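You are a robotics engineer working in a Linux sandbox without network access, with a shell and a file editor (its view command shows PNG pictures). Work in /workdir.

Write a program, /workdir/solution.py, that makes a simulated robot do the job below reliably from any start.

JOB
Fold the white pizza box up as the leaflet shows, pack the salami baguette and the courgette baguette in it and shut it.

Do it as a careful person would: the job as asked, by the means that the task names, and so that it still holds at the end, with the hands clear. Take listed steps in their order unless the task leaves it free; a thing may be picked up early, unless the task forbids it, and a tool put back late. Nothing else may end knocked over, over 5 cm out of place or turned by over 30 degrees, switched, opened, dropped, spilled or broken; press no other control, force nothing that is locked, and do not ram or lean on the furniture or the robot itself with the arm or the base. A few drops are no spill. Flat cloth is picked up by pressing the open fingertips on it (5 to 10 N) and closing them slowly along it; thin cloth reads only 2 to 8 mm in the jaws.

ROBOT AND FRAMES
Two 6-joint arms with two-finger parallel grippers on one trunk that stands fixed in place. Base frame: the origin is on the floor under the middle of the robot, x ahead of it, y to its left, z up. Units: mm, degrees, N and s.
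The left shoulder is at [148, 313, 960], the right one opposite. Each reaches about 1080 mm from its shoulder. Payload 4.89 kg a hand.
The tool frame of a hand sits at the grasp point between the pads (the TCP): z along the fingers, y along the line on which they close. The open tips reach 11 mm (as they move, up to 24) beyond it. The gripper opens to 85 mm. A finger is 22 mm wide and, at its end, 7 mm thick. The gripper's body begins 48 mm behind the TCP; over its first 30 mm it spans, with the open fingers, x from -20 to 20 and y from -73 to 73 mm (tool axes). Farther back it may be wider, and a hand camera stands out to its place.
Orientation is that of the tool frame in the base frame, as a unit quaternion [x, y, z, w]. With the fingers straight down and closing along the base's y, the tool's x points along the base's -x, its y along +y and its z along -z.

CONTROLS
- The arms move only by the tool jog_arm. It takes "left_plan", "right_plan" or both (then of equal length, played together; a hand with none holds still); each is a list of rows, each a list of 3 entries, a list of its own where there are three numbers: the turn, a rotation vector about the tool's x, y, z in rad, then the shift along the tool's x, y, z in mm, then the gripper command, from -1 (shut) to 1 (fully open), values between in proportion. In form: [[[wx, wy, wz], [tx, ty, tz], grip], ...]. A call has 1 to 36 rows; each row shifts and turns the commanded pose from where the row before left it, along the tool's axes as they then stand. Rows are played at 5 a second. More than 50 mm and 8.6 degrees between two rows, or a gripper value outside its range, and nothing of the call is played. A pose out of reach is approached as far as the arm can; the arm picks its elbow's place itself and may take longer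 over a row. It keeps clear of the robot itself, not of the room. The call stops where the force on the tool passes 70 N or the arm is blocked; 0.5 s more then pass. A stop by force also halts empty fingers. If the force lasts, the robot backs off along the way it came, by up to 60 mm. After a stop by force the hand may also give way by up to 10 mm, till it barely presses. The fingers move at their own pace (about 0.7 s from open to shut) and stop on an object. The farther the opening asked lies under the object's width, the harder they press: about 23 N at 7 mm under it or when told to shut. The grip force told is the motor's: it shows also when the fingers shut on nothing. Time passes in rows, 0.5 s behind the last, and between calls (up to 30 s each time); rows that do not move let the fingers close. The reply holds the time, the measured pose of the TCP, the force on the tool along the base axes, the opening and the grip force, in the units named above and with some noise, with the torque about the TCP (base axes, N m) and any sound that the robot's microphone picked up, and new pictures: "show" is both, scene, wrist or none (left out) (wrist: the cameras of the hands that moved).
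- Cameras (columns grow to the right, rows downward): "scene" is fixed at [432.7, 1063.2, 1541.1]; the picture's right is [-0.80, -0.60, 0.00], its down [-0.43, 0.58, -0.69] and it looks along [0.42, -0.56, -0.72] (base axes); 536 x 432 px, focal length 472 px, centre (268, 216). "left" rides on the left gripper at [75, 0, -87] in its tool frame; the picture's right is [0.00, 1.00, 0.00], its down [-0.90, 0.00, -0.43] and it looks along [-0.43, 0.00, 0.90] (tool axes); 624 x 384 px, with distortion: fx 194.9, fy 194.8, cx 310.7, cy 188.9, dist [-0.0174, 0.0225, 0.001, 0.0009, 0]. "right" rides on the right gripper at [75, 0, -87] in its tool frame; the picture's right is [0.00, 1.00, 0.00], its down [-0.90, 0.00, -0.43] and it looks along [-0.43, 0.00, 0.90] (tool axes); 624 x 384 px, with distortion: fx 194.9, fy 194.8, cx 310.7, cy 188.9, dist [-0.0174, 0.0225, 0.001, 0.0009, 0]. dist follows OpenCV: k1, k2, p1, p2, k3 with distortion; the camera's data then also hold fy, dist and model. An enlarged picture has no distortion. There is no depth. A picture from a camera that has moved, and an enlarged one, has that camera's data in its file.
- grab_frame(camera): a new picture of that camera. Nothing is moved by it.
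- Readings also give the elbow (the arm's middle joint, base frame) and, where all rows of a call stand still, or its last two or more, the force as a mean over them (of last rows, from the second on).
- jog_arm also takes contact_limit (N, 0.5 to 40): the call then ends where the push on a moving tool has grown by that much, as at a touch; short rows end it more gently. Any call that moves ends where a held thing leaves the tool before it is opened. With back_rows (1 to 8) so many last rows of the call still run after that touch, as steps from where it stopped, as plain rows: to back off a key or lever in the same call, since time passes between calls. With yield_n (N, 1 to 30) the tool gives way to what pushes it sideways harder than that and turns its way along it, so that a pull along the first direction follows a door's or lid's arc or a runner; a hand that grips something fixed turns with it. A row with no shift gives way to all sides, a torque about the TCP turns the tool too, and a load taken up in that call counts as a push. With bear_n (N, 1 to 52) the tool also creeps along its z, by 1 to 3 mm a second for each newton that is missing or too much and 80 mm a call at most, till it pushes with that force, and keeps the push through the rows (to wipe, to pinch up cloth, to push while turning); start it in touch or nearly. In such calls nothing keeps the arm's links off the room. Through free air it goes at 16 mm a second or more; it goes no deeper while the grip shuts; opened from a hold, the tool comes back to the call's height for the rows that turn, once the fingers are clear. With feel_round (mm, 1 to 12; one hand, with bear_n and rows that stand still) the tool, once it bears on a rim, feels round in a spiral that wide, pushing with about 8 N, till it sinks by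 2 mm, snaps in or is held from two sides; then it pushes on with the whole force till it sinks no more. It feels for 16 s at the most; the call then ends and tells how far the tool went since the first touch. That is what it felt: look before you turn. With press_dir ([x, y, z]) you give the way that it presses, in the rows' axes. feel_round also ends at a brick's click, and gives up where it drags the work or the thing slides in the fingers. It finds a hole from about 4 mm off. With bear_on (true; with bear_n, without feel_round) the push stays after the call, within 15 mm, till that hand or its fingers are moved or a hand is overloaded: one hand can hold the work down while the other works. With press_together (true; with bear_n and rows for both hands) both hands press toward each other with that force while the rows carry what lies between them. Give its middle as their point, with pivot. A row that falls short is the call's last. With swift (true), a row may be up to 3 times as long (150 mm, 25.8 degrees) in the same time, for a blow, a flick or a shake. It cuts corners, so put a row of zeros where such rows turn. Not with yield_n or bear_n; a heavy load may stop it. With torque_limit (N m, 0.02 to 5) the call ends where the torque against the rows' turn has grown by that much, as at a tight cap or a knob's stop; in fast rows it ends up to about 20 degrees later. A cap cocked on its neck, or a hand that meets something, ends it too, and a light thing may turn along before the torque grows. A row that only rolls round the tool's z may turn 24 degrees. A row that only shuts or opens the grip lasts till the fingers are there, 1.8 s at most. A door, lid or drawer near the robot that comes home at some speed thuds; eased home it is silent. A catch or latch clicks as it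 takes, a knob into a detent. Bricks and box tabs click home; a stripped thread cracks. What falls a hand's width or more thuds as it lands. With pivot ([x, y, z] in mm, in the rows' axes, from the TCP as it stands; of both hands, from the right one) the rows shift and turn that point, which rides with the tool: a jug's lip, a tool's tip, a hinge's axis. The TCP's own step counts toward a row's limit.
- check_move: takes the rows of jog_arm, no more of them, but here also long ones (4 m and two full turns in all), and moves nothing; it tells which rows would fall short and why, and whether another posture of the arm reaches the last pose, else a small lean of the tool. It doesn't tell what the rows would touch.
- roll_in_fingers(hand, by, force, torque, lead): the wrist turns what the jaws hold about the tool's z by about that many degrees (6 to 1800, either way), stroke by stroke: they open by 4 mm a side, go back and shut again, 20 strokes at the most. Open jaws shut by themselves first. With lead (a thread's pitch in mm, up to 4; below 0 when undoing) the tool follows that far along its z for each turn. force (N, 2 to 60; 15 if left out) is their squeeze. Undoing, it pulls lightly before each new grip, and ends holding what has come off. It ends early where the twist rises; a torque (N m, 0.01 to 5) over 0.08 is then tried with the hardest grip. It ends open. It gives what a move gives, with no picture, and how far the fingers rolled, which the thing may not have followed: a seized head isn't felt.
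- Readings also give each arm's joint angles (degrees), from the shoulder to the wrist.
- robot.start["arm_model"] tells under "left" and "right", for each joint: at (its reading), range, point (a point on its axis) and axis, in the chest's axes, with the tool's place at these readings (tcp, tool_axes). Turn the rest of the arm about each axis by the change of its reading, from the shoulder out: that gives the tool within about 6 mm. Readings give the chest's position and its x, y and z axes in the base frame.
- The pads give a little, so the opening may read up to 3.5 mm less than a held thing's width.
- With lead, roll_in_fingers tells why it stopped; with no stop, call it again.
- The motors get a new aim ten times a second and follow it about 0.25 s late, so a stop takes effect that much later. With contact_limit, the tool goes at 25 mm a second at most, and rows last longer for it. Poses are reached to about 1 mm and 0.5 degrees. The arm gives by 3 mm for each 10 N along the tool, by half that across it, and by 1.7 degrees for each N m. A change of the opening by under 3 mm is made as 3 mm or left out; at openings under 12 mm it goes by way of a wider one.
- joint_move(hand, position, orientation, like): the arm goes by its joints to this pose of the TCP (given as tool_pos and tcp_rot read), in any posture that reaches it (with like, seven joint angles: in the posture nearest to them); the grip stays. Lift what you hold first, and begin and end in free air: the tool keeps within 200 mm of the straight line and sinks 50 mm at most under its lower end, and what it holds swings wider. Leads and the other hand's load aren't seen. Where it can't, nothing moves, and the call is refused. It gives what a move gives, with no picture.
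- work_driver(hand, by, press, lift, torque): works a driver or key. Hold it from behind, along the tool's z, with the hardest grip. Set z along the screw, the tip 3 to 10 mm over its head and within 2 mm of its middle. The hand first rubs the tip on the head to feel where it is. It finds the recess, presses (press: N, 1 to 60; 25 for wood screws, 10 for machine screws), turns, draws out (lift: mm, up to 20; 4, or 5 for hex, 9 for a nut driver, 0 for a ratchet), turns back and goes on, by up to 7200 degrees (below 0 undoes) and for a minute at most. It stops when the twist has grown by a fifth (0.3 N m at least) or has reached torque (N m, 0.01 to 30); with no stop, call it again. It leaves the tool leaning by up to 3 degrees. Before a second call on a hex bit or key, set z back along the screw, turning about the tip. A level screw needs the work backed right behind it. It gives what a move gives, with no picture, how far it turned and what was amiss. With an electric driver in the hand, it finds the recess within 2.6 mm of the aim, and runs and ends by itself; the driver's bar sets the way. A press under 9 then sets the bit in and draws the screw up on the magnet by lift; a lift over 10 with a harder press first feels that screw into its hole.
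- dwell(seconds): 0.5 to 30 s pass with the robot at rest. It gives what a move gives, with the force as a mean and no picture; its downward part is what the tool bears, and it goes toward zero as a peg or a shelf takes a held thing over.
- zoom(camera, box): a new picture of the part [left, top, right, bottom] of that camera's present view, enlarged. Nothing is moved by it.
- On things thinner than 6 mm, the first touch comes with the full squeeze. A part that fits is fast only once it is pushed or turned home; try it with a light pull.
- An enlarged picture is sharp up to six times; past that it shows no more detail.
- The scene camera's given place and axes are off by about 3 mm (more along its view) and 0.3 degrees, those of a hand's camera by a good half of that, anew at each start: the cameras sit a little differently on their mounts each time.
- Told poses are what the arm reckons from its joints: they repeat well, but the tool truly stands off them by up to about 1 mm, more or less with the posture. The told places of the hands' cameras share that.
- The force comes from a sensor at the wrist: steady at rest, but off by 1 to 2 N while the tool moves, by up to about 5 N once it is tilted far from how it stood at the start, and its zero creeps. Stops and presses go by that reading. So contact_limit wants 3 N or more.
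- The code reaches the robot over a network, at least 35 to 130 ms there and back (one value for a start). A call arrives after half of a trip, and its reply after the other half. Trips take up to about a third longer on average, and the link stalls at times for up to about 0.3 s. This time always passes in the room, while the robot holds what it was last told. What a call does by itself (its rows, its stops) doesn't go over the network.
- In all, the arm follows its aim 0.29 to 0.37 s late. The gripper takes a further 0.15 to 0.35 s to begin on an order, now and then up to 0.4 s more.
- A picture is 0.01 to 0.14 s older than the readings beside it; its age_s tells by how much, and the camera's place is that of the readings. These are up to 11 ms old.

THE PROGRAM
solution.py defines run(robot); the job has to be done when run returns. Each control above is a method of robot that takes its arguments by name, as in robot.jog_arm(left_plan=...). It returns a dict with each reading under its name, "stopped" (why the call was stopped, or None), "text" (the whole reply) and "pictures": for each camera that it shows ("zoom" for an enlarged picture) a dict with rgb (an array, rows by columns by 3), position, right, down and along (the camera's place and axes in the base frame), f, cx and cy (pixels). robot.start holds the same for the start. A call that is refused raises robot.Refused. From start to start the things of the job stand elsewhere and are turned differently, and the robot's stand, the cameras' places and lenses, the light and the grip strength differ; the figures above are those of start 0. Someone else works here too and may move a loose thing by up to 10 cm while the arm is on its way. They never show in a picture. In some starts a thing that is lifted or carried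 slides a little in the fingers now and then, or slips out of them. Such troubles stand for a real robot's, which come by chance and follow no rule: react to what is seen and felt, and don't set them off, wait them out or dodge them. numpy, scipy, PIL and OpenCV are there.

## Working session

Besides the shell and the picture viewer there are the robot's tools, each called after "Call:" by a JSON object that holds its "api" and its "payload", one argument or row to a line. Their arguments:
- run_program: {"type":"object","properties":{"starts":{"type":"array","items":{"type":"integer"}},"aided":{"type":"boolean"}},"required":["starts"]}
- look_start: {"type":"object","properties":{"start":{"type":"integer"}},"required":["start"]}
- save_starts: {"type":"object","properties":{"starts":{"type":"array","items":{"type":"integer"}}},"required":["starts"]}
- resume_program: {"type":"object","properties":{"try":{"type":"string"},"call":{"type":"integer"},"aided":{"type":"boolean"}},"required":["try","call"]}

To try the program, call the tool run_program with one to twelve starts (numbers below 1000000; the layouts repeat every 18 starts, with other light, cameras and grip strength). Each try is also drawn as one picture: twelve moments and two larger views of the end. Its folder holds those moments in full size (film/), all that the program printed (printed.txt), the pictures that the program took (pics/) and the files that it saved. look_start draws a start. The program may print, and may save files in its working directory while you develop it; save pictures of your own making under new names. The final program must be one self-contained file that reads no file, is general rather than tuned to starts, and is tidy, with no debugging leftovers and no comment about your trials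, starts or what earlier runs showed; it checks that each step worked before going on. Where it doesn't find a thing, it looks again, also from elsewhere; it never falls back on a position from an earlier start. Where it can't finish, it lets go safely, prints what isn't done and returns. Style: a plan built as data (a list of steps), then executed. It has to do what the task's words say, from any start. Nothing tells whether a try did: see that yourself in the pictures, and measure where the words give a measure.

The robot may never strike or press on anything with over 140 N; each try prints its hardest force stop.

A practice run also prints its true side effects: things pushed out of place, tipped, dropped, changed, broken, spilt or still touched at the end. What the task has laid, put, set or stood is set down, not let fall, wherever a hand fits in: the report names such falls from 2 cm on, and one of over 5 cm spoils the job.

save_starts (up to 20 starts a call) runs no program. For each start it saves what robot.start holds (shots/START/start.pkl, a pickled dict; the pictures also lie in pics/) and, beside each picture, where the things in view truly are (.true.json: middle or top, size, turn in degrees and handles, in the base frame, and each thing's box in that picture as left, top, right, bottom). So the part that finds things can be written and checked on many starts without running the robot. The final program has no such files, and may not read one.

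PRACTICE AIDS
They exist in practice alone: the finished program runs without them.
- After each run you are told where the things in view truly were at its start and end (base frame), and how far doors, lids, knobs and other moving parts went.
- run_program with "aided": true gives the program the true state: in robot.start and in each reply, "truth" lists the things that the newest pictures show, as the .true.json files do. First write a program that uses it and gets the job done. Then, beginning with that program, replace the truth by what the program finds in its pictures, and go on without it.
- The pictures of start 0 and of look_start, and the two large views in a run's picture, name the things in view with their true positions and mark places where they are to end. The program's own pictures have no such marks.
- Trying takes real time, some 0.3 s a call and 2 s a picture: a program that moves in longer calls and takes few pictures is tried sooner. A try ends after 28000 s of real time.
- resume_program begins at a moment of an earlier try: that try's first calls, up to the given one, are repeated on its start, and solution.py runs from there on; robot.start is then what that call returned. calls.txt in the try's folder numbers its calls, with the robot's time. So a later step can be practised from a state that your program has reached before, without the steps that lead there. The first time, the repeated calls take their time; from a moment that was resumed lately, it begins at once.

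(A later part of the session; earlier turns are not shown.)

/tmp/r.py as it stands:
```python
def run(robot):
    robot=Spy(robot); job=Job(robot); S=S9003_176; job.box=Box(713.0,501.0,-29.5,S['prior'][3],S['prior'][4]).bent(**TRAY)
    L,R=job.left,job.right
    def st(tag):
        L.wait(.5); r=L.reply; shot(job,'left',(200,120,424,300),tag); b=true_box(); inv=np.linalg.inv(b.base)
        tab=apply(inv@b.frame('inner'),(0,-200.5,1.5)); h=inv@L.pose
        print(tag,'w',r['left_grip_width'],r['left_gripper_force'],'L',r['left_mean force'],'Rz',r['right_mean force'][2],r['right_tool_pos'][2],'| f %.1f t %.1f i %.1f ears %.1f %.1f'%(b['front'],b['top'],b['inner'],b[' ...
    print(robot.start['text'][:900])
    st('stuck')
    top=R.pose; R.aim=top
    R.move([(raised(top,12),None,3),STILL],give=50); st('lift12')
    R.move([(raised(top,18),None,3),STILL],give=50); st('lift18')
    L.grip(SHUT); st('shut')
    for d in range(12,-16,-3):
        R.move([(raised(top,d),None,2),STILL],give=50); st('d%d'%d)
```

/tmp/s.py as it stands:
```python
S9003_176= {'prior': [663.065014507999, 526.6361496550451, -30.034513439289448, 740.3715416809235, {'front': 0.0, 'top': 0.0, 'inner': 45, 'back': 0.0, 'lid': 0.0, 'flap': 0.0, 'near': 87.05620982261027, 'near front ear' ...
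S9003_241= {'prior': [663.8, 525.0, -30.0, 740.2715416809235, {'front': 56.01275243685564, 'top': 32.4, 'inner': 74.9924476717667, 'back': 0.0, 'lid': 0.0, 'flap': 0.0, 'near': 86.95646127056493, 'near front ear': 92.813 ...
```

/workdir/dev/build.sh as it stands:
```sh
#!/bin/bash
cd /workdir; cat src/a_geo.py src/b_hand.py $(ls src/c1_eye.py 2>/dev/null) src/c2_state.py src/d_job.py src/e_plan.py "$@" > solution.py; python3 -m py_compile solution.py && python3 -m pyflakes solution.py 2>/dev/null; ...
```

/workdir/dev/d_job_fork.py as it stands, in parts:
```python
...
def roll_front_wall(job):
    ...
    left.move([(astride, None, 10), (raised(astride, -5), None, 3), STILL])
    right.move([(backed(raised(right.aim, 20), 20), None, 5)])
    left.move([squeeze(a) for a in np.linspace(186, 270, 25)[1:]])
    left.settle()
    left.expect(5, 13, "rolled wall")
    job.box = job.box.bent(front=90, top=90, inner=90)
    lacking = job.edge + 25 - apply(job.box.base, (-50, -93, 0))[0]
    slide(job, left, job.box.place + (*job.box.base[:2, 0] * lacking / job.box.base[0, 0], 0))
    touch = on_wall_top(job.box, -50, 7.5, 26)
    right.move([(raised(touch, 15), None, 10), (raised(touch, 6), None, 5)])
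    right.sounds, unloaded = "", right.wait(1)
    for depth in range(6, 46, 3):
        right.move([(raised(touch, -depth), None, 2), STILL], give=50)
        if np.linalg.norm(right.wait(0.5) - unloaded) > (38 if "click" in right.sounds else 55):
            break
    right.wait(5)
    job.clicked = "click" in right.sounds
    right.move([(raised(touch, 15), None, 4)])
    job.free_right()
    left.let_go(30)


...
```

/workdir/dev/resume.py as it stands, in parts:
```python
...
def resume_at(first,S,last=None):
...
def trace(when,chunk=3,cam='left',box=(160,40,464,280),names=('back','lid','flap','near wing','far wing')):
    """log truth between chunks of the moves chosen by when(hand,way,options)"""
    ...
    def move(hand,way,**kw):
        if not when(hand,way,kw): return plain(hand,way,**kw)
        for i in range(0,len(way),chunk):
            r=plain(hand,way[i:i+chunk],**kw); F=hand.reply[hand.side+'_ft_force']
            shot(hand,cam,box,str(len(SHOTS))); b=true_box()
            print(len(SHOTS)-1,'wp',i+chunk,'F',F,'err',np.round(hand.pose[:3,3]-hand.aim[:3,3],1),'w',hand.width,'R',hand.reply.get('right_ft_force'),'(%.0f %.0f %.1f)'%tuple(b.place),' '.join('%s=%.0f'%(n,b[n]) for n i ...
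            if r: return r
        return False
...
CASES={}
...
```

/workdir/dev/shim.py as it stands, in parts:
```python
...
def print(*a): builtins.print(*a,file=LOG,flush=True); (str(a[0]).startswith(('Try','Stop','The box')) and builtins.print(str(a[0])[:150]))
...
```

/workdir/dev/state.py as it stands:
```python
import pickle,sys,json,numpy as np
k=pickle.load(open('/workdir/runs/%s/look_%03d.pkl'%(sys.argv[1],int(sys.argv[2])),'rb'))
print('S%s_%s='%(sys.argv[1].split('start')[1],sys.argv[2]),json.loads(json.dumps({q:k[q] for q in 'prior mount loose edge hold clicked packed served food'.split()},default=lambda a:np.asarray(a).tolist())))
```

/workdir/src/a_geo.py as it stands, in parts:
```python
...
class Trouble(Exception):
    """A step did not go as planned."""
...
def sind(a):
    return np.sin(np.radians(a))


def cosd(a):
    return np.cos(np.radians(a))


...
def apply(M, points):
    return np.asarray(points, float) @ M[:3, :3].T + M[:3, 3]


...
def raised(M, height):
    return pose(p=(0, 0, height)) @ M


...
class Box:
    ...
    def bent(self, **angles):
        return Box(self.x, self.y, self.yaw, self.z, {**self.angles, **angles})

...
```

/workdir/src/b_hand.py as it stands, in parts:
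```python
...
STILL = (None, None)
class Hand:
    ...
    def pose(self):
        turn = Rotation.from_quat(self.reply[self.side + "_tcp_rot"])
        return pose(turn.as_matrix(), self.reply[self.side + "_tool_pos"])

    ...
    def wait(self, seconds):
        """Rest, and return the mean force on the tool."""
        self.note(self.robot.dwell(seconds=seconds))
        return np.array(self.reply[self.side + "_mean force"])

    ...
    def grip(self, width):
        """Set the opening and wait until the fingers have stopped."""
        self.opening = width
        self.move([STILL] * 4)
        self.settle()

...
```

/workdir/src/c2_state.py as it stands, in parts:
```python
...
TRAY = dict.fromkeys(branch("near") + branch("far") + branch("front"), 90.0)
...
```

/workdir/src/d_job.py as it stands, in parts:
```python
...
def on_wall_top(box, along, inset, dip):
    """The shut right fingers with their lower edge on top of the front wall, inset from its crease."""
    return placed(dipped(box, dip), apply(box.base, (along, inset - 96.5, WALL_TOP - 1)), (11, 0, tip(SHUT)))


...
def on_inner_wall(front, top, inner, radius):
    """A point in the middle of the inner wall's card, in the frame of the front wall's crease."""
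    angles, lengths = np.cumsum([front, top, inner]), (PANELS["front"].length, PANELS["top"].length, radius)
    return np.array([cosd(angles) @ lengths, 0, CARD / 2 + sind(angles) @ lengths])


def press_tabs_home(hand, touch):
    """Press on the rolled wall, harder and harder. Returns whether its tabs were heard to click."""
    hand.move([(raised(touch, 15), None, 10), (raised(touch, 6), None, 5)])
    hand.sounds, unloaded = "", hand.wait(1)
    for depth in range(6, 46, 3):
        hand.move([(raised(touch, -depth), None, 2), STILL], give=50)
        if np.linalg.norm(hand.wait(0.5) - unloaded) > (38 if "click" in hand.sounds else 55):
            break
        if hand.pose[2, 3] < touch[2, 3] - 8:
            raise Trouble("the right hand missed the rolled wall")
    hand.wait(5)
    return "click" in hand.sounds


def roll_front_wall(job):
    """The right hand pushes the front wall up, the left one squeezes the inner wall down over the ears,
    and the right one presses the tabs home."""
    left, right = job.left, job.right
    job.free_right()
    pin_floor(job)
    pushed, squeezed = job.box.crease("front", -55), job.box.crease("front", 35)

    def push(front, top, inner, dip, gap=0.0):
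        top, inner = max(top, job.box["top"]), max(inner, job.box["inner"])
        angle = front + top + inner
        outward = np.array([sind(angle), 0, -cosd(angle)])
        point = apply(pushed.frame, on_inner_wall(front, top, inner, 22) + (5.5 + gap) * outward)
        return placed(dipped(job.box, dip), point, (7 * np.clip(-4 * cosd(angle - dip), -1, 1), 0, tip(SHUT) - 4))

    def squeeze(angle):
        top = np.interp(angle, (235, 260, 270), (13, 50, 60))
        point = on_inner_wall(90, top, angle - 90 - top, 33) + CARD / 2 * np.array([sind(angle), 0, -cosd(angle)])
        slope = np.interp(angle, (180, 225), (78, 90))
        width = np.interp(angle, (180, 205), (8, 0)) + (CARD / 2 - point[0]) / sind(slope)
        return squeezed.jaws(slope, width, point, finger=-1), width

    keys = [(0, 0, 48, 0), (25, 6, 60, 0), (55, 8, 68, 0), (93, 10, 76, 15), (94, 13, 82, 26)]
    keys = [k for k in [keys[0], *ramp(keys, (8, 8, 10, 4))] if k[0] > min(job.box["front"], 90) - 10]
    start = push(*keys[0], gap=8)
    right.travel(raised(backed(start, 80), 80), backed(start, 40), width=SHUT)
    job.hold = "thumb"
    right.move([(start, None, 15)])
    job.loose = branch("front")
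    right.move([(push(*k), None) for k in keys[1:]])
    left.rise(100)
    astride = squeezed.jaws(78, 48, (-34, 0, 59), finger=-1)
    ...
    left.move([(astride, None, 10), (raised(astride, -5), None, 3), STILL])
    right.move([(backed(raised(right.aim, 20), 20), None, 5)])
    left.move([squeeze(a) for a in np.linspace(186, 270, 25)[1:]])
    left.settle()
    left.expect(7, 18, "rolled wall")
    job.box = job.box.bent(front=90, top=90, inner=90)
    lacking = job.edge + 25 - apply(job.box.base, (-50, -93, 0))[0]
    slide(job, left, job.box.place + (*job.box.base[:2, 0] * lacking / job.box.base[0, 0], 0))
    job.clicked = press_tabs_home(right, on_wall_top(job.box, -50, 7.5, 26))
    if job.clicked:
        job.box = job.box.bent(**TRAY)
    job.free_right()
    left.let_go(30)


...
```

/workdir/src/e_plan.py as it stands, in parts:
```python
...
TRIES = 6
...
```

```bash
cd /workdir && cat runs/072_*/log.txt | cut -c1-220
```

```text
clock: 524.4
left_tool_pos: [697.3, 400.5, 784.5]
left_tcp_rot: [0.258, 0.966, -0.001, 0.002]
left_ft_force: [-1.0, -2.1, -0.2]
left_mean force: [-0.9, -2.13, -0.04]
left_torque: [-0.04, -0.04, 0.09]
left_grip_width: 10.8
left_gripper_force: 4.9
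left_joint angles: [-10.5, 35.7, 0.0, 99.8, 135.7, 89.8, -40.4]
left_elbow: [304.9, 458.0, 1305.1]
right_tool_pos: [617.9, 433.5, 809.6]
right_tcp_rot: [-0.421, 0.728, 0.27, 0.469]
right_ft_force: [-0.7, 6.1, 21.3]
right_mean force: [-0.22, 6.25, 21.19]
right_torque: [-0.23, -0.12, -0.46]
right_grip_width: 0.0
right_gripper_force: 23.1
right_joint angles: [46.3, 80.0, 0.0, 43.3, 188.2, 77.6, -5.9]
right_elbow: [344.1, -111.9, 1034.0]
chest position: [-0.4, -0.1, 960.0]
chest axes: [[1.0, 0.0, 0.0003], [0.0, 1.0, 0.0002], [-0.0003, -0.0002, 1.0]]
stuck w 10.8 4.4 L [-0.99, -2.21, -0.06] Rz 21.18 809.6 | f 89.8 t 69.7 i 108.0 ears 89.9 89.9 tab [-88.2   2.2] hand [ 35.5 -93.   44.5] [ 0.5 -0.1]
lift12 w 10.4 4.5 L [-1.43, -2.14, 0.6] Rz 6.43 810.3 | f 89.9 t 69.3 i 109.2 ears 89.9 89.9 tab [-88.9   2.2] hand [ 35.6 -93.7  44.5] [ 1.3 -0.1]
lift18 w 10.1 3.2 L [-0.5, 0.67, 1.06] Rz 2.32 815.2 | f 90.0 t 67.8 i 111.6 ears 89.6 89.6 tab [-89.8   2.3] hand [ 36.  -93.   44.4] [ 0.6 -0. ]
shut w 9.4 29.5 L [-0.27, 0.13, 0.54] Rz 2.34 815.3 | f 90.1 t 67.1 i 112.8 ears 89.7 89.7 tab [-90.2   2.4] hand [ 35.9 -93.2  44.5] [ 0.1 -0. ]
d12 w 9.4 29.4 L [-0.67, -0.12, 0.64] Rz 6.81 812.1 | f 90.1 t 67.0 i 113.0 ears 89.7 89.7 tab [-90.3   2.4] hand [ 35.8 -93.4  44.4] [ 0.  -0.1]
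d9 w 9.4 29.7 L [-0.87, -1.04, 0.58] Rz 10.13 811.8 | f 90.1 t 66.9 i 113.1 ears 89.7 89.7 tab [-90.3   2.4] hand [ 35.9 -93.6  44.4] [ 0.  -0.1]
d6 w 9.4 29.3 L [-0.82, -1.27, 0.46] Rz 14.55 811.7 | f 90.1 t 66.9 i 113.0 ears 89.7 89.7 tab [-90.2   2.4] hand [ 36.7 -93.2  44.4] [ 0.  -0.1]
d3 w 9.4 30.0 L [-0.52, -1.42, 0.32] Rz 18.36 811.3 | f 90.1 t 67.1 i 112.9 ears 89.7 89.7 tab [-90.3   2.4] hand [ 36.7 -93.2  44.4] [-0.1 -0.1]
d0 w 9.4 29.8 L [-0.26, -1.36, 0.22] Rz 22.52 811.2 | f 90.1 t 67.5 i 112.4 ears 89.7 89.7 tab [-90.2   2.4] hand [ 36.9 -93.2  44.5] [-0.1 -0.1]
d-3 w 9.4 29.8 L [-0.05, -1.36, 0.21] Rz 26.71 810.7 | f 90.1 t 68.4 i 111.6 ears 89.7 89.7 tab [-90.3   2.3] hand [ 36.9 -93.2  44.4] [ 0.  -0.1]
d-6 w 9.4 29.9 L [0.2, -1.3, 0.19] Rz 31.12 810.5 | f 90.0 t 69.3 i 110.7 ears 89.6 89.6 tab [-90.2   2.2] hand [ 36.9 -93.2  44.4] [-0.1 -0.1]
d-9 w 9.4 30.2 L [0.4, -1.26, 0.2] Rz 34.12 810.3 | f 90.0 t 70.4 i 109.8 ears 89.6 89.6 tab [-90.4   2. ] hand [ 36.8 -93.4  44.3] [-0.1 -0.1]
d-12 w 9.4 29.8 L [0.66, -0.99, 0.23] Rz 38.58 810.3 | f 90.0 t 71.2 i 109.0 ears 89.6 89.6 tab [-90.3   2. ] hand [ 36.8 -93.4  44.3] [-0.1 -0.1]
d-15 w 9.4 30.0 L [0.88, -0.74, 0.23] Rz 43.15 810.2 | f 90.0 t 71.7 i 108.5 ears 89.6 89.6 tab [-90.3   1.9] hand [ 36.8 -93.4  44.3] [ 0.  -0.2]
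```

```bash
cd /workdir && python3 - <<'E'
s=open('/tmp/r.py').read()
a=s.index("    print(robot.start['text']")
s=s[:a]+'''    top=R.pose; R.aim=top
    R.move([(raised(top,20),None,5),STILL],give=50); st('lift')
    L.grip(5.5); st('5.5')
    for d in range(9,-22,-3):
        R.move([(raised(top,d),None,2),STILL],give=50); st('d%d'%d)
        if 'click' in R.sounds+L.sounds: break
'''
open('/tmp/r.py','w').write(s)
E
dev/build.sh dev/shim.py dev/resume.py /tmp/s.py /tmp/r.py; for r in 071_start9052 066_start3611 071_start9013; do n=$(grep "holds left rolled" runs/$r/log.txt | head -1| grep -o '[0-9]*' | head -1); awk -v n=$n '$1>=n-3&&$1<=n+14{printf "%s:%.1f%s ",$1,$2-p,substr($4,1,1)} {p=$2}' runs/$r/calls.txt; echo; done
```

```text
188:1.0d 189:1.1d 190:1.1d 191:1.1d 192:2.7j 193:2.5j 194:1.6d 195:2.1j 196:1.1d 197:1.3j 198:1.1d 199:1.3j 200:1.1d 201:1.3j 202:1.1d 203:1.3j 204:1.0d 205:1.3j 
189:1.1d 190:1.1d 191:1.1d 192:1.1d 193:2.8j 194:2.5j 195:1.7d 196:2.1j 197:1.1d 198:1.3j 199:1.2d 200:1.0j 201:1.7j 202:1.0j 203:1.1d 204:1.3j 205:1.1d 206:1.4j 
190:1.1d 191:1.1d 192:1.1d 193:1.1d 194:3.3j 195:2.6j 196:1.6d 197:2.2j 198:1.1d 199:1.4j 200:1.1d 201:1.4j 202:1.1d 203:1.4j 204:1.1d 205:1.3j 206:1.2d 207:1.4j 
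```

Call:
{"api": "resume_program", "payload": {
  "try": "071_start9003",
  "call": 201,
  "aided": true
}}

```text
start 9003: the program ran to its end; ended at 557 s after 31 calls; force stops 0; side effects: snack box front is still touched; snack box roll is still touched; snack box inner is still touched; picture: runs/073_start9003/film.png
truly, at the start (base frame, mm): white pizza box middle [796.0, 499.0, 741.0], turned 18.0 degrees; salami baguette middle [748.0, 189.0, 763.0], turned 172.0 degrees; white pizza box inside top [795.0, 501.0, 743.0], turned 18.0 degrees; courgette baguette middle [728.0, 99.0, 763.0], turned 164.0 degrees; white pizza box left back ear middle [648.0, 577.0, 741.0], turned to 0.0 degrees (shut 90.0, open 0.0); white pizza box left lid wing middle [620.0, 693.0, 741.0], turned to 0.0 degrees (shut 90.0, open 0.0); white pizza box left side middle [686.0, 462.0, 741.0], turned to 0.0 degrees (shut 90.0, open 0.0); red plug middle [756.0, -58.0, 747.0], turned -81.0 degrees; white pizza box lid middle [721.0, 723.0, 741.0], turned to 0.0 degrees (shut 90.0, open 0.0); white pizza box back wall middle [757.0, 614.0, 741.0], turned to -0.0 degrees (shut 90.0, open 0.0); serving board middle [738.0, 145.0, 746.0], turned 167.0 degrees; yellow plug middle [758.0, -198.0, 747.0], turned -81.0 degrees; white pizza box lid flap middle [686.0, 829.0, 741.0], turned to 0.0 degrees (shut 90.0, open 0.0); white pizza box left front ear middle [725.0, 346.0, 741.0], turned to -0.0 degrees (shut 90.0, open 0.0)
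truly, at the end (base frame, mm): white pizza box middle [713.0, 500.0, 742.0], turned -30.0 degrees; salami baguette middle [748.0, 189.0, 763.0], turned 172.0 degrees; white pizza box inside top [713.0, 501.0, 743.0], turned -30.0 degrees; courgette baguette middle [728.0, 99.0, 763.0], turned 164.0 degrees; white pizza box wall top middle [666.0, 419.0, 790.0], turned to 80.7 degrees (shut 90.0, open 0.0); white pizza box inner wall middle [668.0, 422.0, 767.0], turned to 99.7 degrees (shut 90.0, open 0.0); white pizza box front wall middle [664.0, 416.0, 766.0], turned to 89.7 degrees (shut 90.0, open 0.0); white pizza box right side middle [792.0, 454.0, 766.0], turned to 88.8 degrees (shut 90.0, open 0.0); white pizza box left side middle [633.0, 546.0, 766.0], turned to 88.8 degrees (shut 90.0, open 0.0); white pizza box right back ear middle [815.0, 548.0, 766.0], turned to 90.1 degrees (shut 90.0, open 0.0); white pizza box left back ear middle [703.0, 613.0, 766.0], turned to 90.7 degrees (shut 90.0, open 0.0); white pizza box back wall middle [773.0, 604.0, 742.0], turned to -0.1 degrees (shut 90.0, open 0.0); serving board middle [738.0, 145.0, 746.0], turned 167.0 degrees; white pizza box lid middle [830.0, 705.0, 742.0], turned to 0.1 degrees (shut 90.0, open 0.0); white pizza box right lid wing middle [924.0, 655.0, 742.0], turned to 0.1 degrees (shut 90.0, open 0.0); white pizza box left lid wing middle [740.0, 760.0, 742.0], turned to 1.3 degrees (shut 90.0, open 0.0)
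truly, parts that move: white pizza box left back ear turns from 90 (shut) to 0 (open) degrees: 0 at the start, 0 to 90.7 on the way, 90.7 at the end; white pizza box left lid wing turns from 90 (shut) to 0 (open) degrees: 0 at the start, 0 to 1.3 on the way, 1.3 at the end; white pizza box left side turns from 90 (shut) to 0 (open) degrees: 0 at the start, 0 to 88.8 on the way, 88.8 at the end; white pizza box lid turns from 90 (shut) to 0 (open) degrees: 0 at the start, 0 to 0.1 on the way, 0.1 at the end; white pizza box back wall turns from 90 (shut) to 0 (open) degrees: -0 at the start, -0.7 to -0 on the way, -0.1 at the end; white pizza box lid flap turns from 90 (shut) to 0 (open) degrees: 0 at the start, 0 to 0 on the way, 0 at the end; white pizza box left front ear turns from 90 (shut) to 0 (open) degrees: -0 at the start, -0 to -0 on the way, -0 at the end; white pizza box wall top turns from 90 (shut) to 0 (open) degrees: 69.7 at the start, 67.1 to 80.7 on the way, 80.7 at the end
```

```bash
cd /workdir && cat runs/073_*/log.txt | cut -c1-220
```

```text
lift w 10.1 2.6 L [-0.09, 0.86, 0.66] Rz 3.21 818.0 | f 90.0 t 67.8 i 111.4 ears 0.0 0.0 tab [-89.6   2.3] hand [ 36.2 -92.9  44.4] [ 0.5 -0. ]
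5.5 w 9.4 13.7 L [-0.26, 0.36, -0.23] Rz 3.21 818.0 | f 90.1 t 67.2 i 112.7 ears 0.0 0.0 tab [-90.2   2.4] hand [ 35.9 -93.2  44.5] [ 0. -0.]
d9 w 9.4 12.7 L [-0.14, 0.37, -0.35] Rz 12.05 811.9 | f 90.1 t 67.1 i 112.8 ears 0.0 0.0 tab [-90.2   2.4] hand [ 35.9 -93.3  44.5] [ 0. -0.]
d6 w 9.4 13.1 L [-0.23, 0.17, -0.29] Rz 15.42 811.8 | f 90.1 t 67.2 i 112.7 ears 0.0 0.0 tab [-90.2   2.4] hand [ 35.8 -93.5  44.5] [ 0. -0.]
d3 w 9.4 13.0 L [-0.19, 0.0, -0.33] Rz 19.38 811.6 | f 90.1 t 67.7 i 112.3 ears 0.0 0.0 tab [-90.3   2.3] hand [ 35.8 -93.5  44.4] [ 0.1 -0. ]
d0 w 9.4 13.1 L [0.01, -0.19, -0.38] Rz 23.33 811.2 | f 90.1 t 68.3 i 111.7 ears 0.0 0.0 tab [-90.3   2.3] hand [ 35.8 -93.6  44.4] [ 0.  -0.1]
d-3 w 9.4 13.0 L [0.17, 0.1, -0.4] Rz 27.37 811.0 | f 90.0 t 68.7 i 111.3 ears 0.0 0.0 tab [-90.3   2.2] hand [ 35.8 -93.6  44.4] [ 0.  -0.1]
d-6 w 9.4 13.2 L [0.38, 0.18, -0.36] Rz 31.79 810.7 | f 90.0 t 69.9 i 110.1 ears 0.0 0.0 tab [-90.2   2.1] hand [ 35.8 -93.6  44.4] [ 0.  -0.1]
d-9 w 9.7 13.1 L [0.58, 0.09, -0.36] Rz 34.47 810.2 | f 89.9 t 74.7 i 105.6 ears 0.0 0.0 tab [-90.3   1.6] hand [ 35.8 -93.6  44.4] [ 0.  -0.1]
   [29] heard click, click
d-12 w 9.7 13.9 L [0.52, -0.11, -0.34] Rz 37.78 809.5 | f 89.7 t 80.7 i 99.7 ears 0.0 0.0 tab [-90.2   0.9] hand [ 35.8 -93.7  44.3] [ 0.  -0.1]
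```

```bash
cd /workdir && python3 - <<'E'
p='src/d_job.py'; s=open(p).read()
a=s.index("def press_tabs_home"); b=s.index("def roll_front_wall")
s=s[:a]+'''def press_tabs_home(hand, touch, limit):
    """Press on the rolled wall, harder and harder, and lift off. Returns whether its tabs were heard to click."""
    hand.sounds, unloaded, clicked = "", hand.wait(1), False
    for depth in range(6, 46, 3):
        hand.move([(raised(touch, -depth), None, 2), STILL], give=50)
        force = np.linalg.norm(hand.wait(0.5) - unloaded)
        if "click" in hand.sounds and not clicked:
            clicked, limit = True, np.clip(force + 15, 38, 55)
        if force > limit:
            break
        if hand.pose[2, 3] < touch[2, 3] - 8:
            raise Trouble("the right hand missed the rolled wall")
    hand.wait(5 if clicked else 0.5)
    hand.move([(raised(touch, 6), None, 5), STILL])
    return "click" in hand.sounds


'''+s[b:]
s=s.replace('''        top, inner = max(top, job.box["top"]), max(inner, job.box["inner"])
        angle = front + top + inner
        outward = np.array([sind(angle), 0, -cosd(angle)])
        point = apply(pushed.frame, on_inner_wall(front, top, inner, 22) + (5.5 + gap) * outward)
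''','''        """On the inner wall, which curls it as well; on the front wall if it is curled already."""
        inner = max(inner, job.box["inner"])
        angle, spot = front + top + inner, on_inner_wall(front, top, inner, 22)
        if job.box["top"] + job.box["inner"] > 80:
            angle, spot = front, pushed.point(front, 36)
        point = apply(pushed.frame, spot + (5.5 + gap) * np.array([sind(angle), 0, -cosd(angle)]))
''')
s=s.replace('''if k[0] > min(job.box["front"], 90) - 10]''','''if k[0] > min(job.box["front"], 90) - 25]''')
s=s.replace('''    job.clicked = press_tabs_home(right, on_wall_top(job.box, -50, 7.5, 26))
    if job.clicked:
        job.box = job.box.bent(**TRAY)
''','''    touch = on_wall_top(job.box, -50, 7.5, 26)
    right.move([(raised(touch, 15), None, 10), (raised(touch, 6), None, 5)])
    # A light hold lets the inner wall slide down; a firmer one draws tabs that have missed back to their slots.
    for width, limit in ((left.opening, 36), (7, 45), (5.5, 55), (7, 55)):
        left.grip(width)
        job.clicked = press_tabs_home(right, touch, limit)
        if job.clicked:
            job.box = job.box.bent(**TRAY)
            break
''')
open(p,'w').write(s)
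E
python3 dev/state.py 071_start9003 325 >> /tmp/s.py
cat > /tmp/r.py <<'E'
def case(S):
    def f():
        global TRIES; TRIES=1
        resume_at('roll it over',S,last='roll it over')
        trace(lambda h,w,k: len(w)>8 and sys._getframe(2).f_code.co_name=='roll_front_wall',chunk=6,box=(100,0,524,300),names=('front','top','inner','near front ear','far front ear'))
    return f
CASES.update({602:case(S9003_241),800:case(S9003_325),464:case(S9003_176)})
E
dev/build.sh dev/shim.py dev/resume.py /tmp/s.py /tmp/r.py
```

```text
(no output)
```

Call:
{"api": "resume_program", "payload": {
  "try": "071_start9003",
  "call": 241,
  "aided": true
}}

```text
start 9003: the program ran to its end; ended at 666 s after 34 calls; force stops 0; side effects: none; picture: runs/074_start9003/film.png
truly, at the start (base frame, mm): white pizza box middle [796.0, 499.0, 741.0], turned 18.0 degrees; salami baguette middle [748.0, 189.0, 763.0], turned 172.0 degrees; white pizza box inside top [795.0, 501.0, 743.0], turned 18.0 degrees; courgette baguette middle [728.0, 99.0, 763.0], turned 164.0 degrees; white pizza box left back ear middle [648.0, 577.0, 741.0], turned to 0.0 degrees (shut 90.0, open 0.0); white pizza box left lid wing middle [620.0, 693.0, 741.0], turned to 0.0 degrees (shut 90.0, open 0.0); white pizza box left side middle [686.0, 462.0, 741.0], turned to 0.0 degrees (shut 90.0, open 0.0); red plug middle [756.0, -58.0, 747.0], turned -81.0 degrees; white pizza box lid middle [721.0, 723.0, 741.0], turned to 0.0 degrees (shut 90.0, open 0.0); white pizza box back wall middle [757.0, 614.0, 741.0], turned to -0.0 degrees (shut 90.0, open 0.0); serving board middle [738.0, 145.0, 746.0], turned 167.0 degrees; yellow plug middle [758.0, -198.0, 747.0],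 turned -81.0 degrees; white pizza box lid flap middle [686.0, 829.0, 741.0], turned to 0.0 degrees (shut 90.0, open 0.0); white pizza box left front ear middle [725.0, 346.0, 741.0], turned to -0.0 degrees (shut 90.0, open 0.0)
truly, at the end (base frame, mm): white pizza box middle [681.0, 545.0, 742.0], turned -34.0 degrees; salami baguette middle [748.0, 189.0, 763.0], turned 172.0 degrees; white pizza box inside top [682.0, 546.0, 743.0], turned -34.0 degrees; courgette baguette middle [728.0, 99.0, 763.0], turned 164.0 degrees; white pizza box right back ear middle [788.0, 585.0, 766.0], turned to 89.9 degrees (shut 90.0, open 0.0); white pizza box left back ear middle [680.0, 658.0, 766.0], turned to 90.4 degrees (shut 90.0, open 0.0); white pizza box right side middle [757.0, 493.0, 766.0], turned to 88.3 degrees (shut 90.0, open 0.0); white pizza box back wall middle [749.0, 644.0, 742.0], turned to -0.2 degrees (shut 90.0, open 0.0); white pizza box left side middle [605.0, 596.0, 766.0], turned to 88.5 degrees (shut 90.0, open 0.0); white pizza box inner wall middle [623.0, 458.0, 793.0], turned to 71.5 degrees (shut 90.0, open 0.0); white pizza box lid middle [814.0, 740.0, 741.0], turned to 0.1 degrees (shut 90.0, open 0.0); white pizza box right front ear middle [681.0, 432.0, 766.0], turned to 89.3 degrees (shut 90.0, open 0.0); white pizza box right lid wing middle [903.0, 683.0, 742.0], turned to 0.1 degrees (shut 90.0, open 0.0); white pizza box wall top middle [610.0, 440.0, 782.0], turned to 39.5 degrees (shut 90.0, open 0.0); white pizza box left front ear middle [577.0, 503.0, 766.0], turned to 89.4 degrees (shut 90.0, open 0.0); white pizza box front wall middle [618.0, 452.0, 760.0], turned to 51.1 degrees (shut 90.0, open 0.0)
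truly, parts that move: white pizza box left back ear turns from 90 (shut) to 0 (open) degrees: 0 at the start, 0 to 90.7 on the way, 90.4 at the end; white pizza box left lid wing turns from 90 (shut) to 0 (open) degrees: 0 at the start, 0 to 1.3 on the way, 1.3 at the end; white pizza box left side turns from 90 (shut) to 0 (open) degrees: 0 at the start, 0 to 90 on the way, 88.5 at the end; white pizza box lid turns from 90 (shut) to 0 (open) degrees: 0 at the start, 0 to 2 on the way, 0.1 at the end; white pizza box back wall turns from 90 (shut) to 0 (open) degrees: -0 at the start, -0.7 to 1.9 on the way, -0.2 at the end; white pizza box lid flap turns from 90 (shut) to 0 (open) degrees: 0 at the start, 0 to 0.1 on the way, 0.1 at the end; white pizza box left front ear turns from 90 (shut) to 0 (open) degrees: -0 at the start, -0 to 90.7 on the way, 89.4 at the end; white pizza box wall top turns from 90 (shut) to 0 (open) degrees: 69.7 at the start, 39.1 to 70 on the way, 39.5 at the end
Trying to fold the front wall up and roll it over into its slots: the left hand fell short of its goal.
Stopped: could not fold the front wall up and roll it over into its slots. Not done: fold the front wall up and roll it over into its slots.
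```

```bash
cd /workdir && cat runs/074_*/log.txt | cut -c1-200
```

```text
[3] t=605 (663.6 525.5 -30.2) L0.59 err -0.4 0.5 -0.3 front=55/0 top=32/39 inner=76/71
   [6] STOP stopped in row 17 (left hand): the force on the tool changed by as muc
0 wp 6 F [-4.0, 2.6, 2.2] err [ 0.8  0.  -0.3] w 0.0 R [-4.0, 2.6, 2.2] (665 525 -29.9) front=58 top=39 inner=71 near front ear=88 far front ear=88
1 wp 12 F [-4.3, 0.3, 2.4] err [ 0.7 -0.3 -0.8] w 0.0 R [-4.3, 0.3, 2.4] (665 525 -29.9) front=80 top=39 inner=71 near front ear=88 far front ear=89
2 wp 18 F [-4.7, -0.1, 4.2] err [ 0.4 -0.4  0.3] w 0.0 R [-4.7, -0.1, 4.2] (666 527 -30.7) front=90 top=39 inner=71 near front ear=91 far front ear=90
3 wp 24 F [-4.0, -1.6, 3.8] err [ 0.4 -1.1 -0. ] w 0.0 R [-4.0, -1.6, 3.8] (666 527 -30.7) front=90 top=39 inner=71 near front ear=91 far front ear=90
   [18] left-the-tool move rise row 4 (left hand):  [-2.3, 1.4, 2.9]
4 wp 6 F [-2.0, 0.2, 14.7] err [0.9 0.7 7.4] w 33.5 R [-2.1, 2.0, 2.3] (683 548 -34.0) front=53 top=42 inner=80 near front ear=91 far front ear=90
Trying to fold the front wall up and roll it over into its slots: the left hand fell short of its goal.
[34] t=666 (681.4 544.5 -34.2) L0.54 err 0.4 -0.5 -0.2 front=55/51 top=30/40 inner=78/72
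Stopped: could not fold the front wall up and roll it over into its slots. Not done: fold the front wall up and roll it over into its slots.
```

```bash
cd /workdir && sed -i "s/trace(lambda h,w,k: len(w)>8 and sys._getframe(2).f_code.co_name=='roll_front_wall',chunk=6/trace(lambda h,w,k: sys._getframe(2).f_code.co_name=='roll_front_wall',chunk=8/" /tmp/r.py && dev/build.sh dev/shim.py dev/resume.py /tmp/s.py /tmp/r.py
```

```text
(no output)
```

Call:
{"api": "resume_program", "payload": {
  "try": "071_start9003",
  "call": 176,
  "aided": true
}}

```text
start 9003: the program ran to its end; ended at 581 s after 70 calls; force stops 0; side effects: none; picture: runs/075_start9003/film.png
truly, at the start (base frame, mm): white pizza box middle [796.0, 499.0, 741.0], turned 18.0 degrees; salami baguette middle [748.0, 189.0, 763.0], turned 172.0 degrees; white pizza box inside top [795.0, 501.0, 743.0], turned 18.0 degrees; courgette baguette middle [728.0, 99.0, 763.0], turned 164.0 degrees; white pizza box left back ear middle [648.0, 577.0, 741.0], turned to 0.0 degrees (shut 90.0, open 0.0); white pizza box left lid wing middle [620.0, 693.0, 741.0], turned to 0.0 degrees (shut 90.0, open 0.0); white pizza box left side middle [686.0, 462.0, 741.0], turned to 0.0 degrees (shut 90.0, open 0.0); red plug middle [756.0, -58.0, 747.0], turned -81.0 degrees; white pizza box lid middle [721.0, 723.0, 741.0], turned to 0.0 degrees (shut 90.0, open 0.0); white pizza box back wall middle [757.0, 614.0, 741.0], turned to -0.0 degrees (shut 90.0, open 0.0); serving board middle [738.0, 145.0, 746.0], turned 167.0 degrees; yellow plug middle [758.0, -198.0, 747.0], turned -81.0 degrees; white pizza box lid flap middle [686.0, 829.0, 741.0], turned to 0.0 degrees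 (shut 90.0, open 0.0); white pizza box left front ear middle [725.0, 346.0, 741.0], turned to -0.0 degrees (shut 90.0, open 0.0)
truly, at the end (base frame, mm): white pizza box middle [712.0, 500.0, 741.0], turned -30.0 degrees; salami baguette middle [748.0, 189.0, 763.0], turned 172.0 degrees; white pizza box inside top [713.0, 501.0, 743.0], turned -30.0 degrees; courgette baguette middle [728.0, 99.0, 763.0], turned 164.0 degrees; white pizza box right back ear middle [814.0, 548.0, 766.0], turned to 90.1 degrees (shut 90.0, open 0.0); white pizza box left back ear middle [702.0, 612.0, 766.0], turned to 90.7 degrees (shut 90.0, open 0.0); white pizza box back wall middle [772.0, 604.0, 741.0], turned to -0.0 degrees (shut 90.0, open 0.0); white pizza box right side middle [791.0, 454.0, 766.0], turned to 89.8 degrees (shut 90.0, open 0.0); white pizza box lid middle [829.0, 705.0, 741.0], turned to 0.0 degrees (shut 90.0, open 0.0); white pizza box right lid wing middle [923.0, 655.0, 742.0], turned to 0.1 degrees (shut 90.0, open 0.0); white pizza box left side middle [632.0, 545.0, 766.0], turned to 89.8 degrees (shut 90.0, open 0.0); white pizza box wall top middle [665.0, 418.0, 789.0], turned to 93.1 degrees (shut 90.0, open 0.0); white pizza box left lid wing middle [739.0, 760.0, 742.0], turned to 1.3 degrees (shut 90.0, open 0.0); white pizza box right front ear middle [719.0, 388.0, 766.0], turned to 89.6 degrees (shut 90.0, open 0.0); white pizza box inner wall middle [667.0, 422.0, 766.0], turned to 86.1 degrees (shut 90.0, open 0.0); red plug middle [756.0, -58.0, 747.0], turned -81.0 degrees
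truly, parts that move: white pizza box left back ear turns from 90 (shut) to 0 (open) degrees: 0 at the start, -27.8 to 152.4 on the way, 90.7 at the end; white pizza box left lid wing turns from 90 (shut) to 0 (open) degrees: 0 at the start, 0 to 1.4 on the way, 1.3 at the end; white pizza box left side turns from 90 (shut) to 0 (open) degrees: 0 at the start, 0 to 147.6 on the way, 89.8 at the end; white pizza box lid turns from 90 (shut) to 0 (open) degrees: 0 at the start, 0 to 0.2 on the way, 0 at the end; white pizza box back wall turns from 90 (shut) to 0 (open) degrees: -0 at the start, -0.5 to 2.1 on the way, -0 at the end; white pizza box lid flap turns from 90 (shut) to 0 (open) degrees: 0 at the start, 0 to 0 on the way, 0 at the end; white pizza box left front ear turns from 90 (shut) to 0 (open) degrees: -0 at the start, -27.8 to 151.8 on the way, 89.6 at the end; white pizza box right back ear turns from 90 (shut) to 0 (open) degrees: 0 at the start, -27.3 to 151.5 on the way, 90.1 at the end
The box is folded, packed and shut.
```

```bash
cd /workdir && cat runs/075_*/log.txt | cut -c1-200 | sed 's/near front ear/nfe/;s/far front ear/ffe/'
```

```text
[3] t=467 (665.0 527.6 -30.2) L0.61 err 0.0 -0.4 -0.0 near=87 nfe=93 nbe=91 far=85 ffe=93/90 fbe=89 inner=46/0
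   [6] STOP stopped in row 17 (left hand): the force on the tool changed by as muc
0 wp 8 F [-3.4, 2.3, 2.7] err [ 0.8  0.1 -0.2] w 0.0 R [-3.4, 2.3, 2.7] (665 528 -30.2) front=0 top=0 inner=46 nfe=90 ffe=90
1 wp 8 F [-5.4, -0.1, 1.1] err [ 0.4 -0.8  0.5] w 0.0 R [-5.4, -0.1, 1.1] (665 528 -30.2) front=22 top=7 inner=66 nfe=90 ffe=90
2 wp 16 F [-4.2, -0.6, 4.4] err [ 0.1 -1.   0.1] w 0.0 R [-4.2, -0.6, 4.4] (665 528 -30.2) front=56 top=7 inner=69 nfe=90 ffe=90
3 wp 24 F [-4.8, 2.2, 5.7] err [ 0.1 -0.8  1.1] w 0.0 R [-4.8, 2.2, 5.7] (665 528 -30.2) front=88 top=7 inner=71 nfe=90 ffe=90
4 wp 32 F [-1.1, 1.4, 6.5] err [ 0.7 -1.1  0.6] w 0.0 R [-1.1, 1.4, 6.5] (665 528 -30.2) front=90 top=11 inner=87 nfe=90 ffe=90
   [19] left-the-tool move rise row 4 (left hand):  [-1.9, 1.7, 5.6]
5 wp 8 F [-0.5, 0.0, 0.3] err [ 0.1  0.1 -0.2] w 47.2 R [-2.3, 1.5, 6.1] (665 528 -30.2) front=90 top=9 inner=87 nfe=90 ffe=90
6 wp 8 F [-2.1, 1.5, 1.9] err [ 1.  -0.7  0.2] w 0.0 R [-2.1, 1.5, 1.9] (665 528 -29.9) front=89 top=9 inner=86 nfe=90 ffe=90
   [26] left-the-tool move roll_front_wall row 8 (left hand):  [-2.7, 1.2, 1.7]
7 wp 8 F [-0.3, -0.2, 4.0] err [0.1 0.2 0.3] w 31.3 R [-2.7, 1.6, 1.8] (665 529 -30.2) front=90 top=10 inner=113 nfe=90 ffe=90
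8 wp 16 F [-0.6, 2.7, 7.7] err [0.5 1.4 2.7] w 22.3 R [-2.5, 1.6, 1.9] (665 529 -30.2) front=90 top=13 inner=130 nfe=90 ffe=90
9 wp 24 F [0.4, 0.8, 8.6] err [ 0.6 -0.1  2.9] w 13.3 R [-2.5, 1.4, 1.8] (664 526 -29.9) front=90 top=45 inner=125 nfe=90 ffe=90
   [34] holds left rolled wall 11.2
10 wp 8 F [-1.5, 2.5, 2.8] err [ 0.6 -1.1  0.9] w 0.0 R [-1.5, 2.5, 2.8] (711 499 -29.9) front=90 top=56 inner=121 nfe=90 ffe=90
   [40] press 10.4 [-1.67, 0.64, 5.11] [-1.9, 2.74, 3.06] [618.2, 431.9, 816.6]
   [42] press 10.1 [-1.31, 0.37, 4.19] [-2.8, 2.47, 13.04] [618.8, 432.6, 811.3]
   [44] press 9.7 [-1.32, 0.11, 3.76] [-1.36, 3.21, 16.07] [618.9, 432.9, 810.8]
   [45] left-the-tool move press_tabs_home row 3 (left hand):  [-2.2, 3.5, 4.8]
   [47] press 10.1 [-0.57, -1.51, -0.14] [0.07, 4.86, 22.55] [618.7, 432.9, 809.9]
   [49] press 9.7 [-1.46, -2.21, -0.15] [0.7, 5.99, 24.13] [618.6, 432.8, 808.8]
   [50] heard click, click
   [51] press 9.7 [-1.34, -2.07, -0.47] [0.27, 5.21, 29.01] [618.6, 432.9, 808.5]
   [53] press 9.7 [-1.08, -1.46, -1.0] [-1.58, 4.07, 33.08] [618.9, 433.4, 807.4]
   [55] press 9.7 [-1.21, -1.44, -1.03] [0.2, 5.31, 35.56] [618.7, 433.5, 806.8]
   [57] press 9.7 [-2.13, -0.55, -2.35] [-1.91, 3.64, 40.09] [618.7, 433.5, 806.4]
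   [59] press 9.7 [-1.99, -0.4, -2.81] [-2.73, 2.35, 44.92] [618.6, 433.4, 806.3]
   [60] press 9.7 [-1.97, -0.39, -2.79] [-2.7, 2.46, 44.91] [618.6, 433.4, 806.3]
[70] t=581 (712.0 499.3 -29.8) L0.55 err 0.0 -0.7 0.1 front=90 top=90/93 inner=90/86
The box is folded, packed and shut.
```

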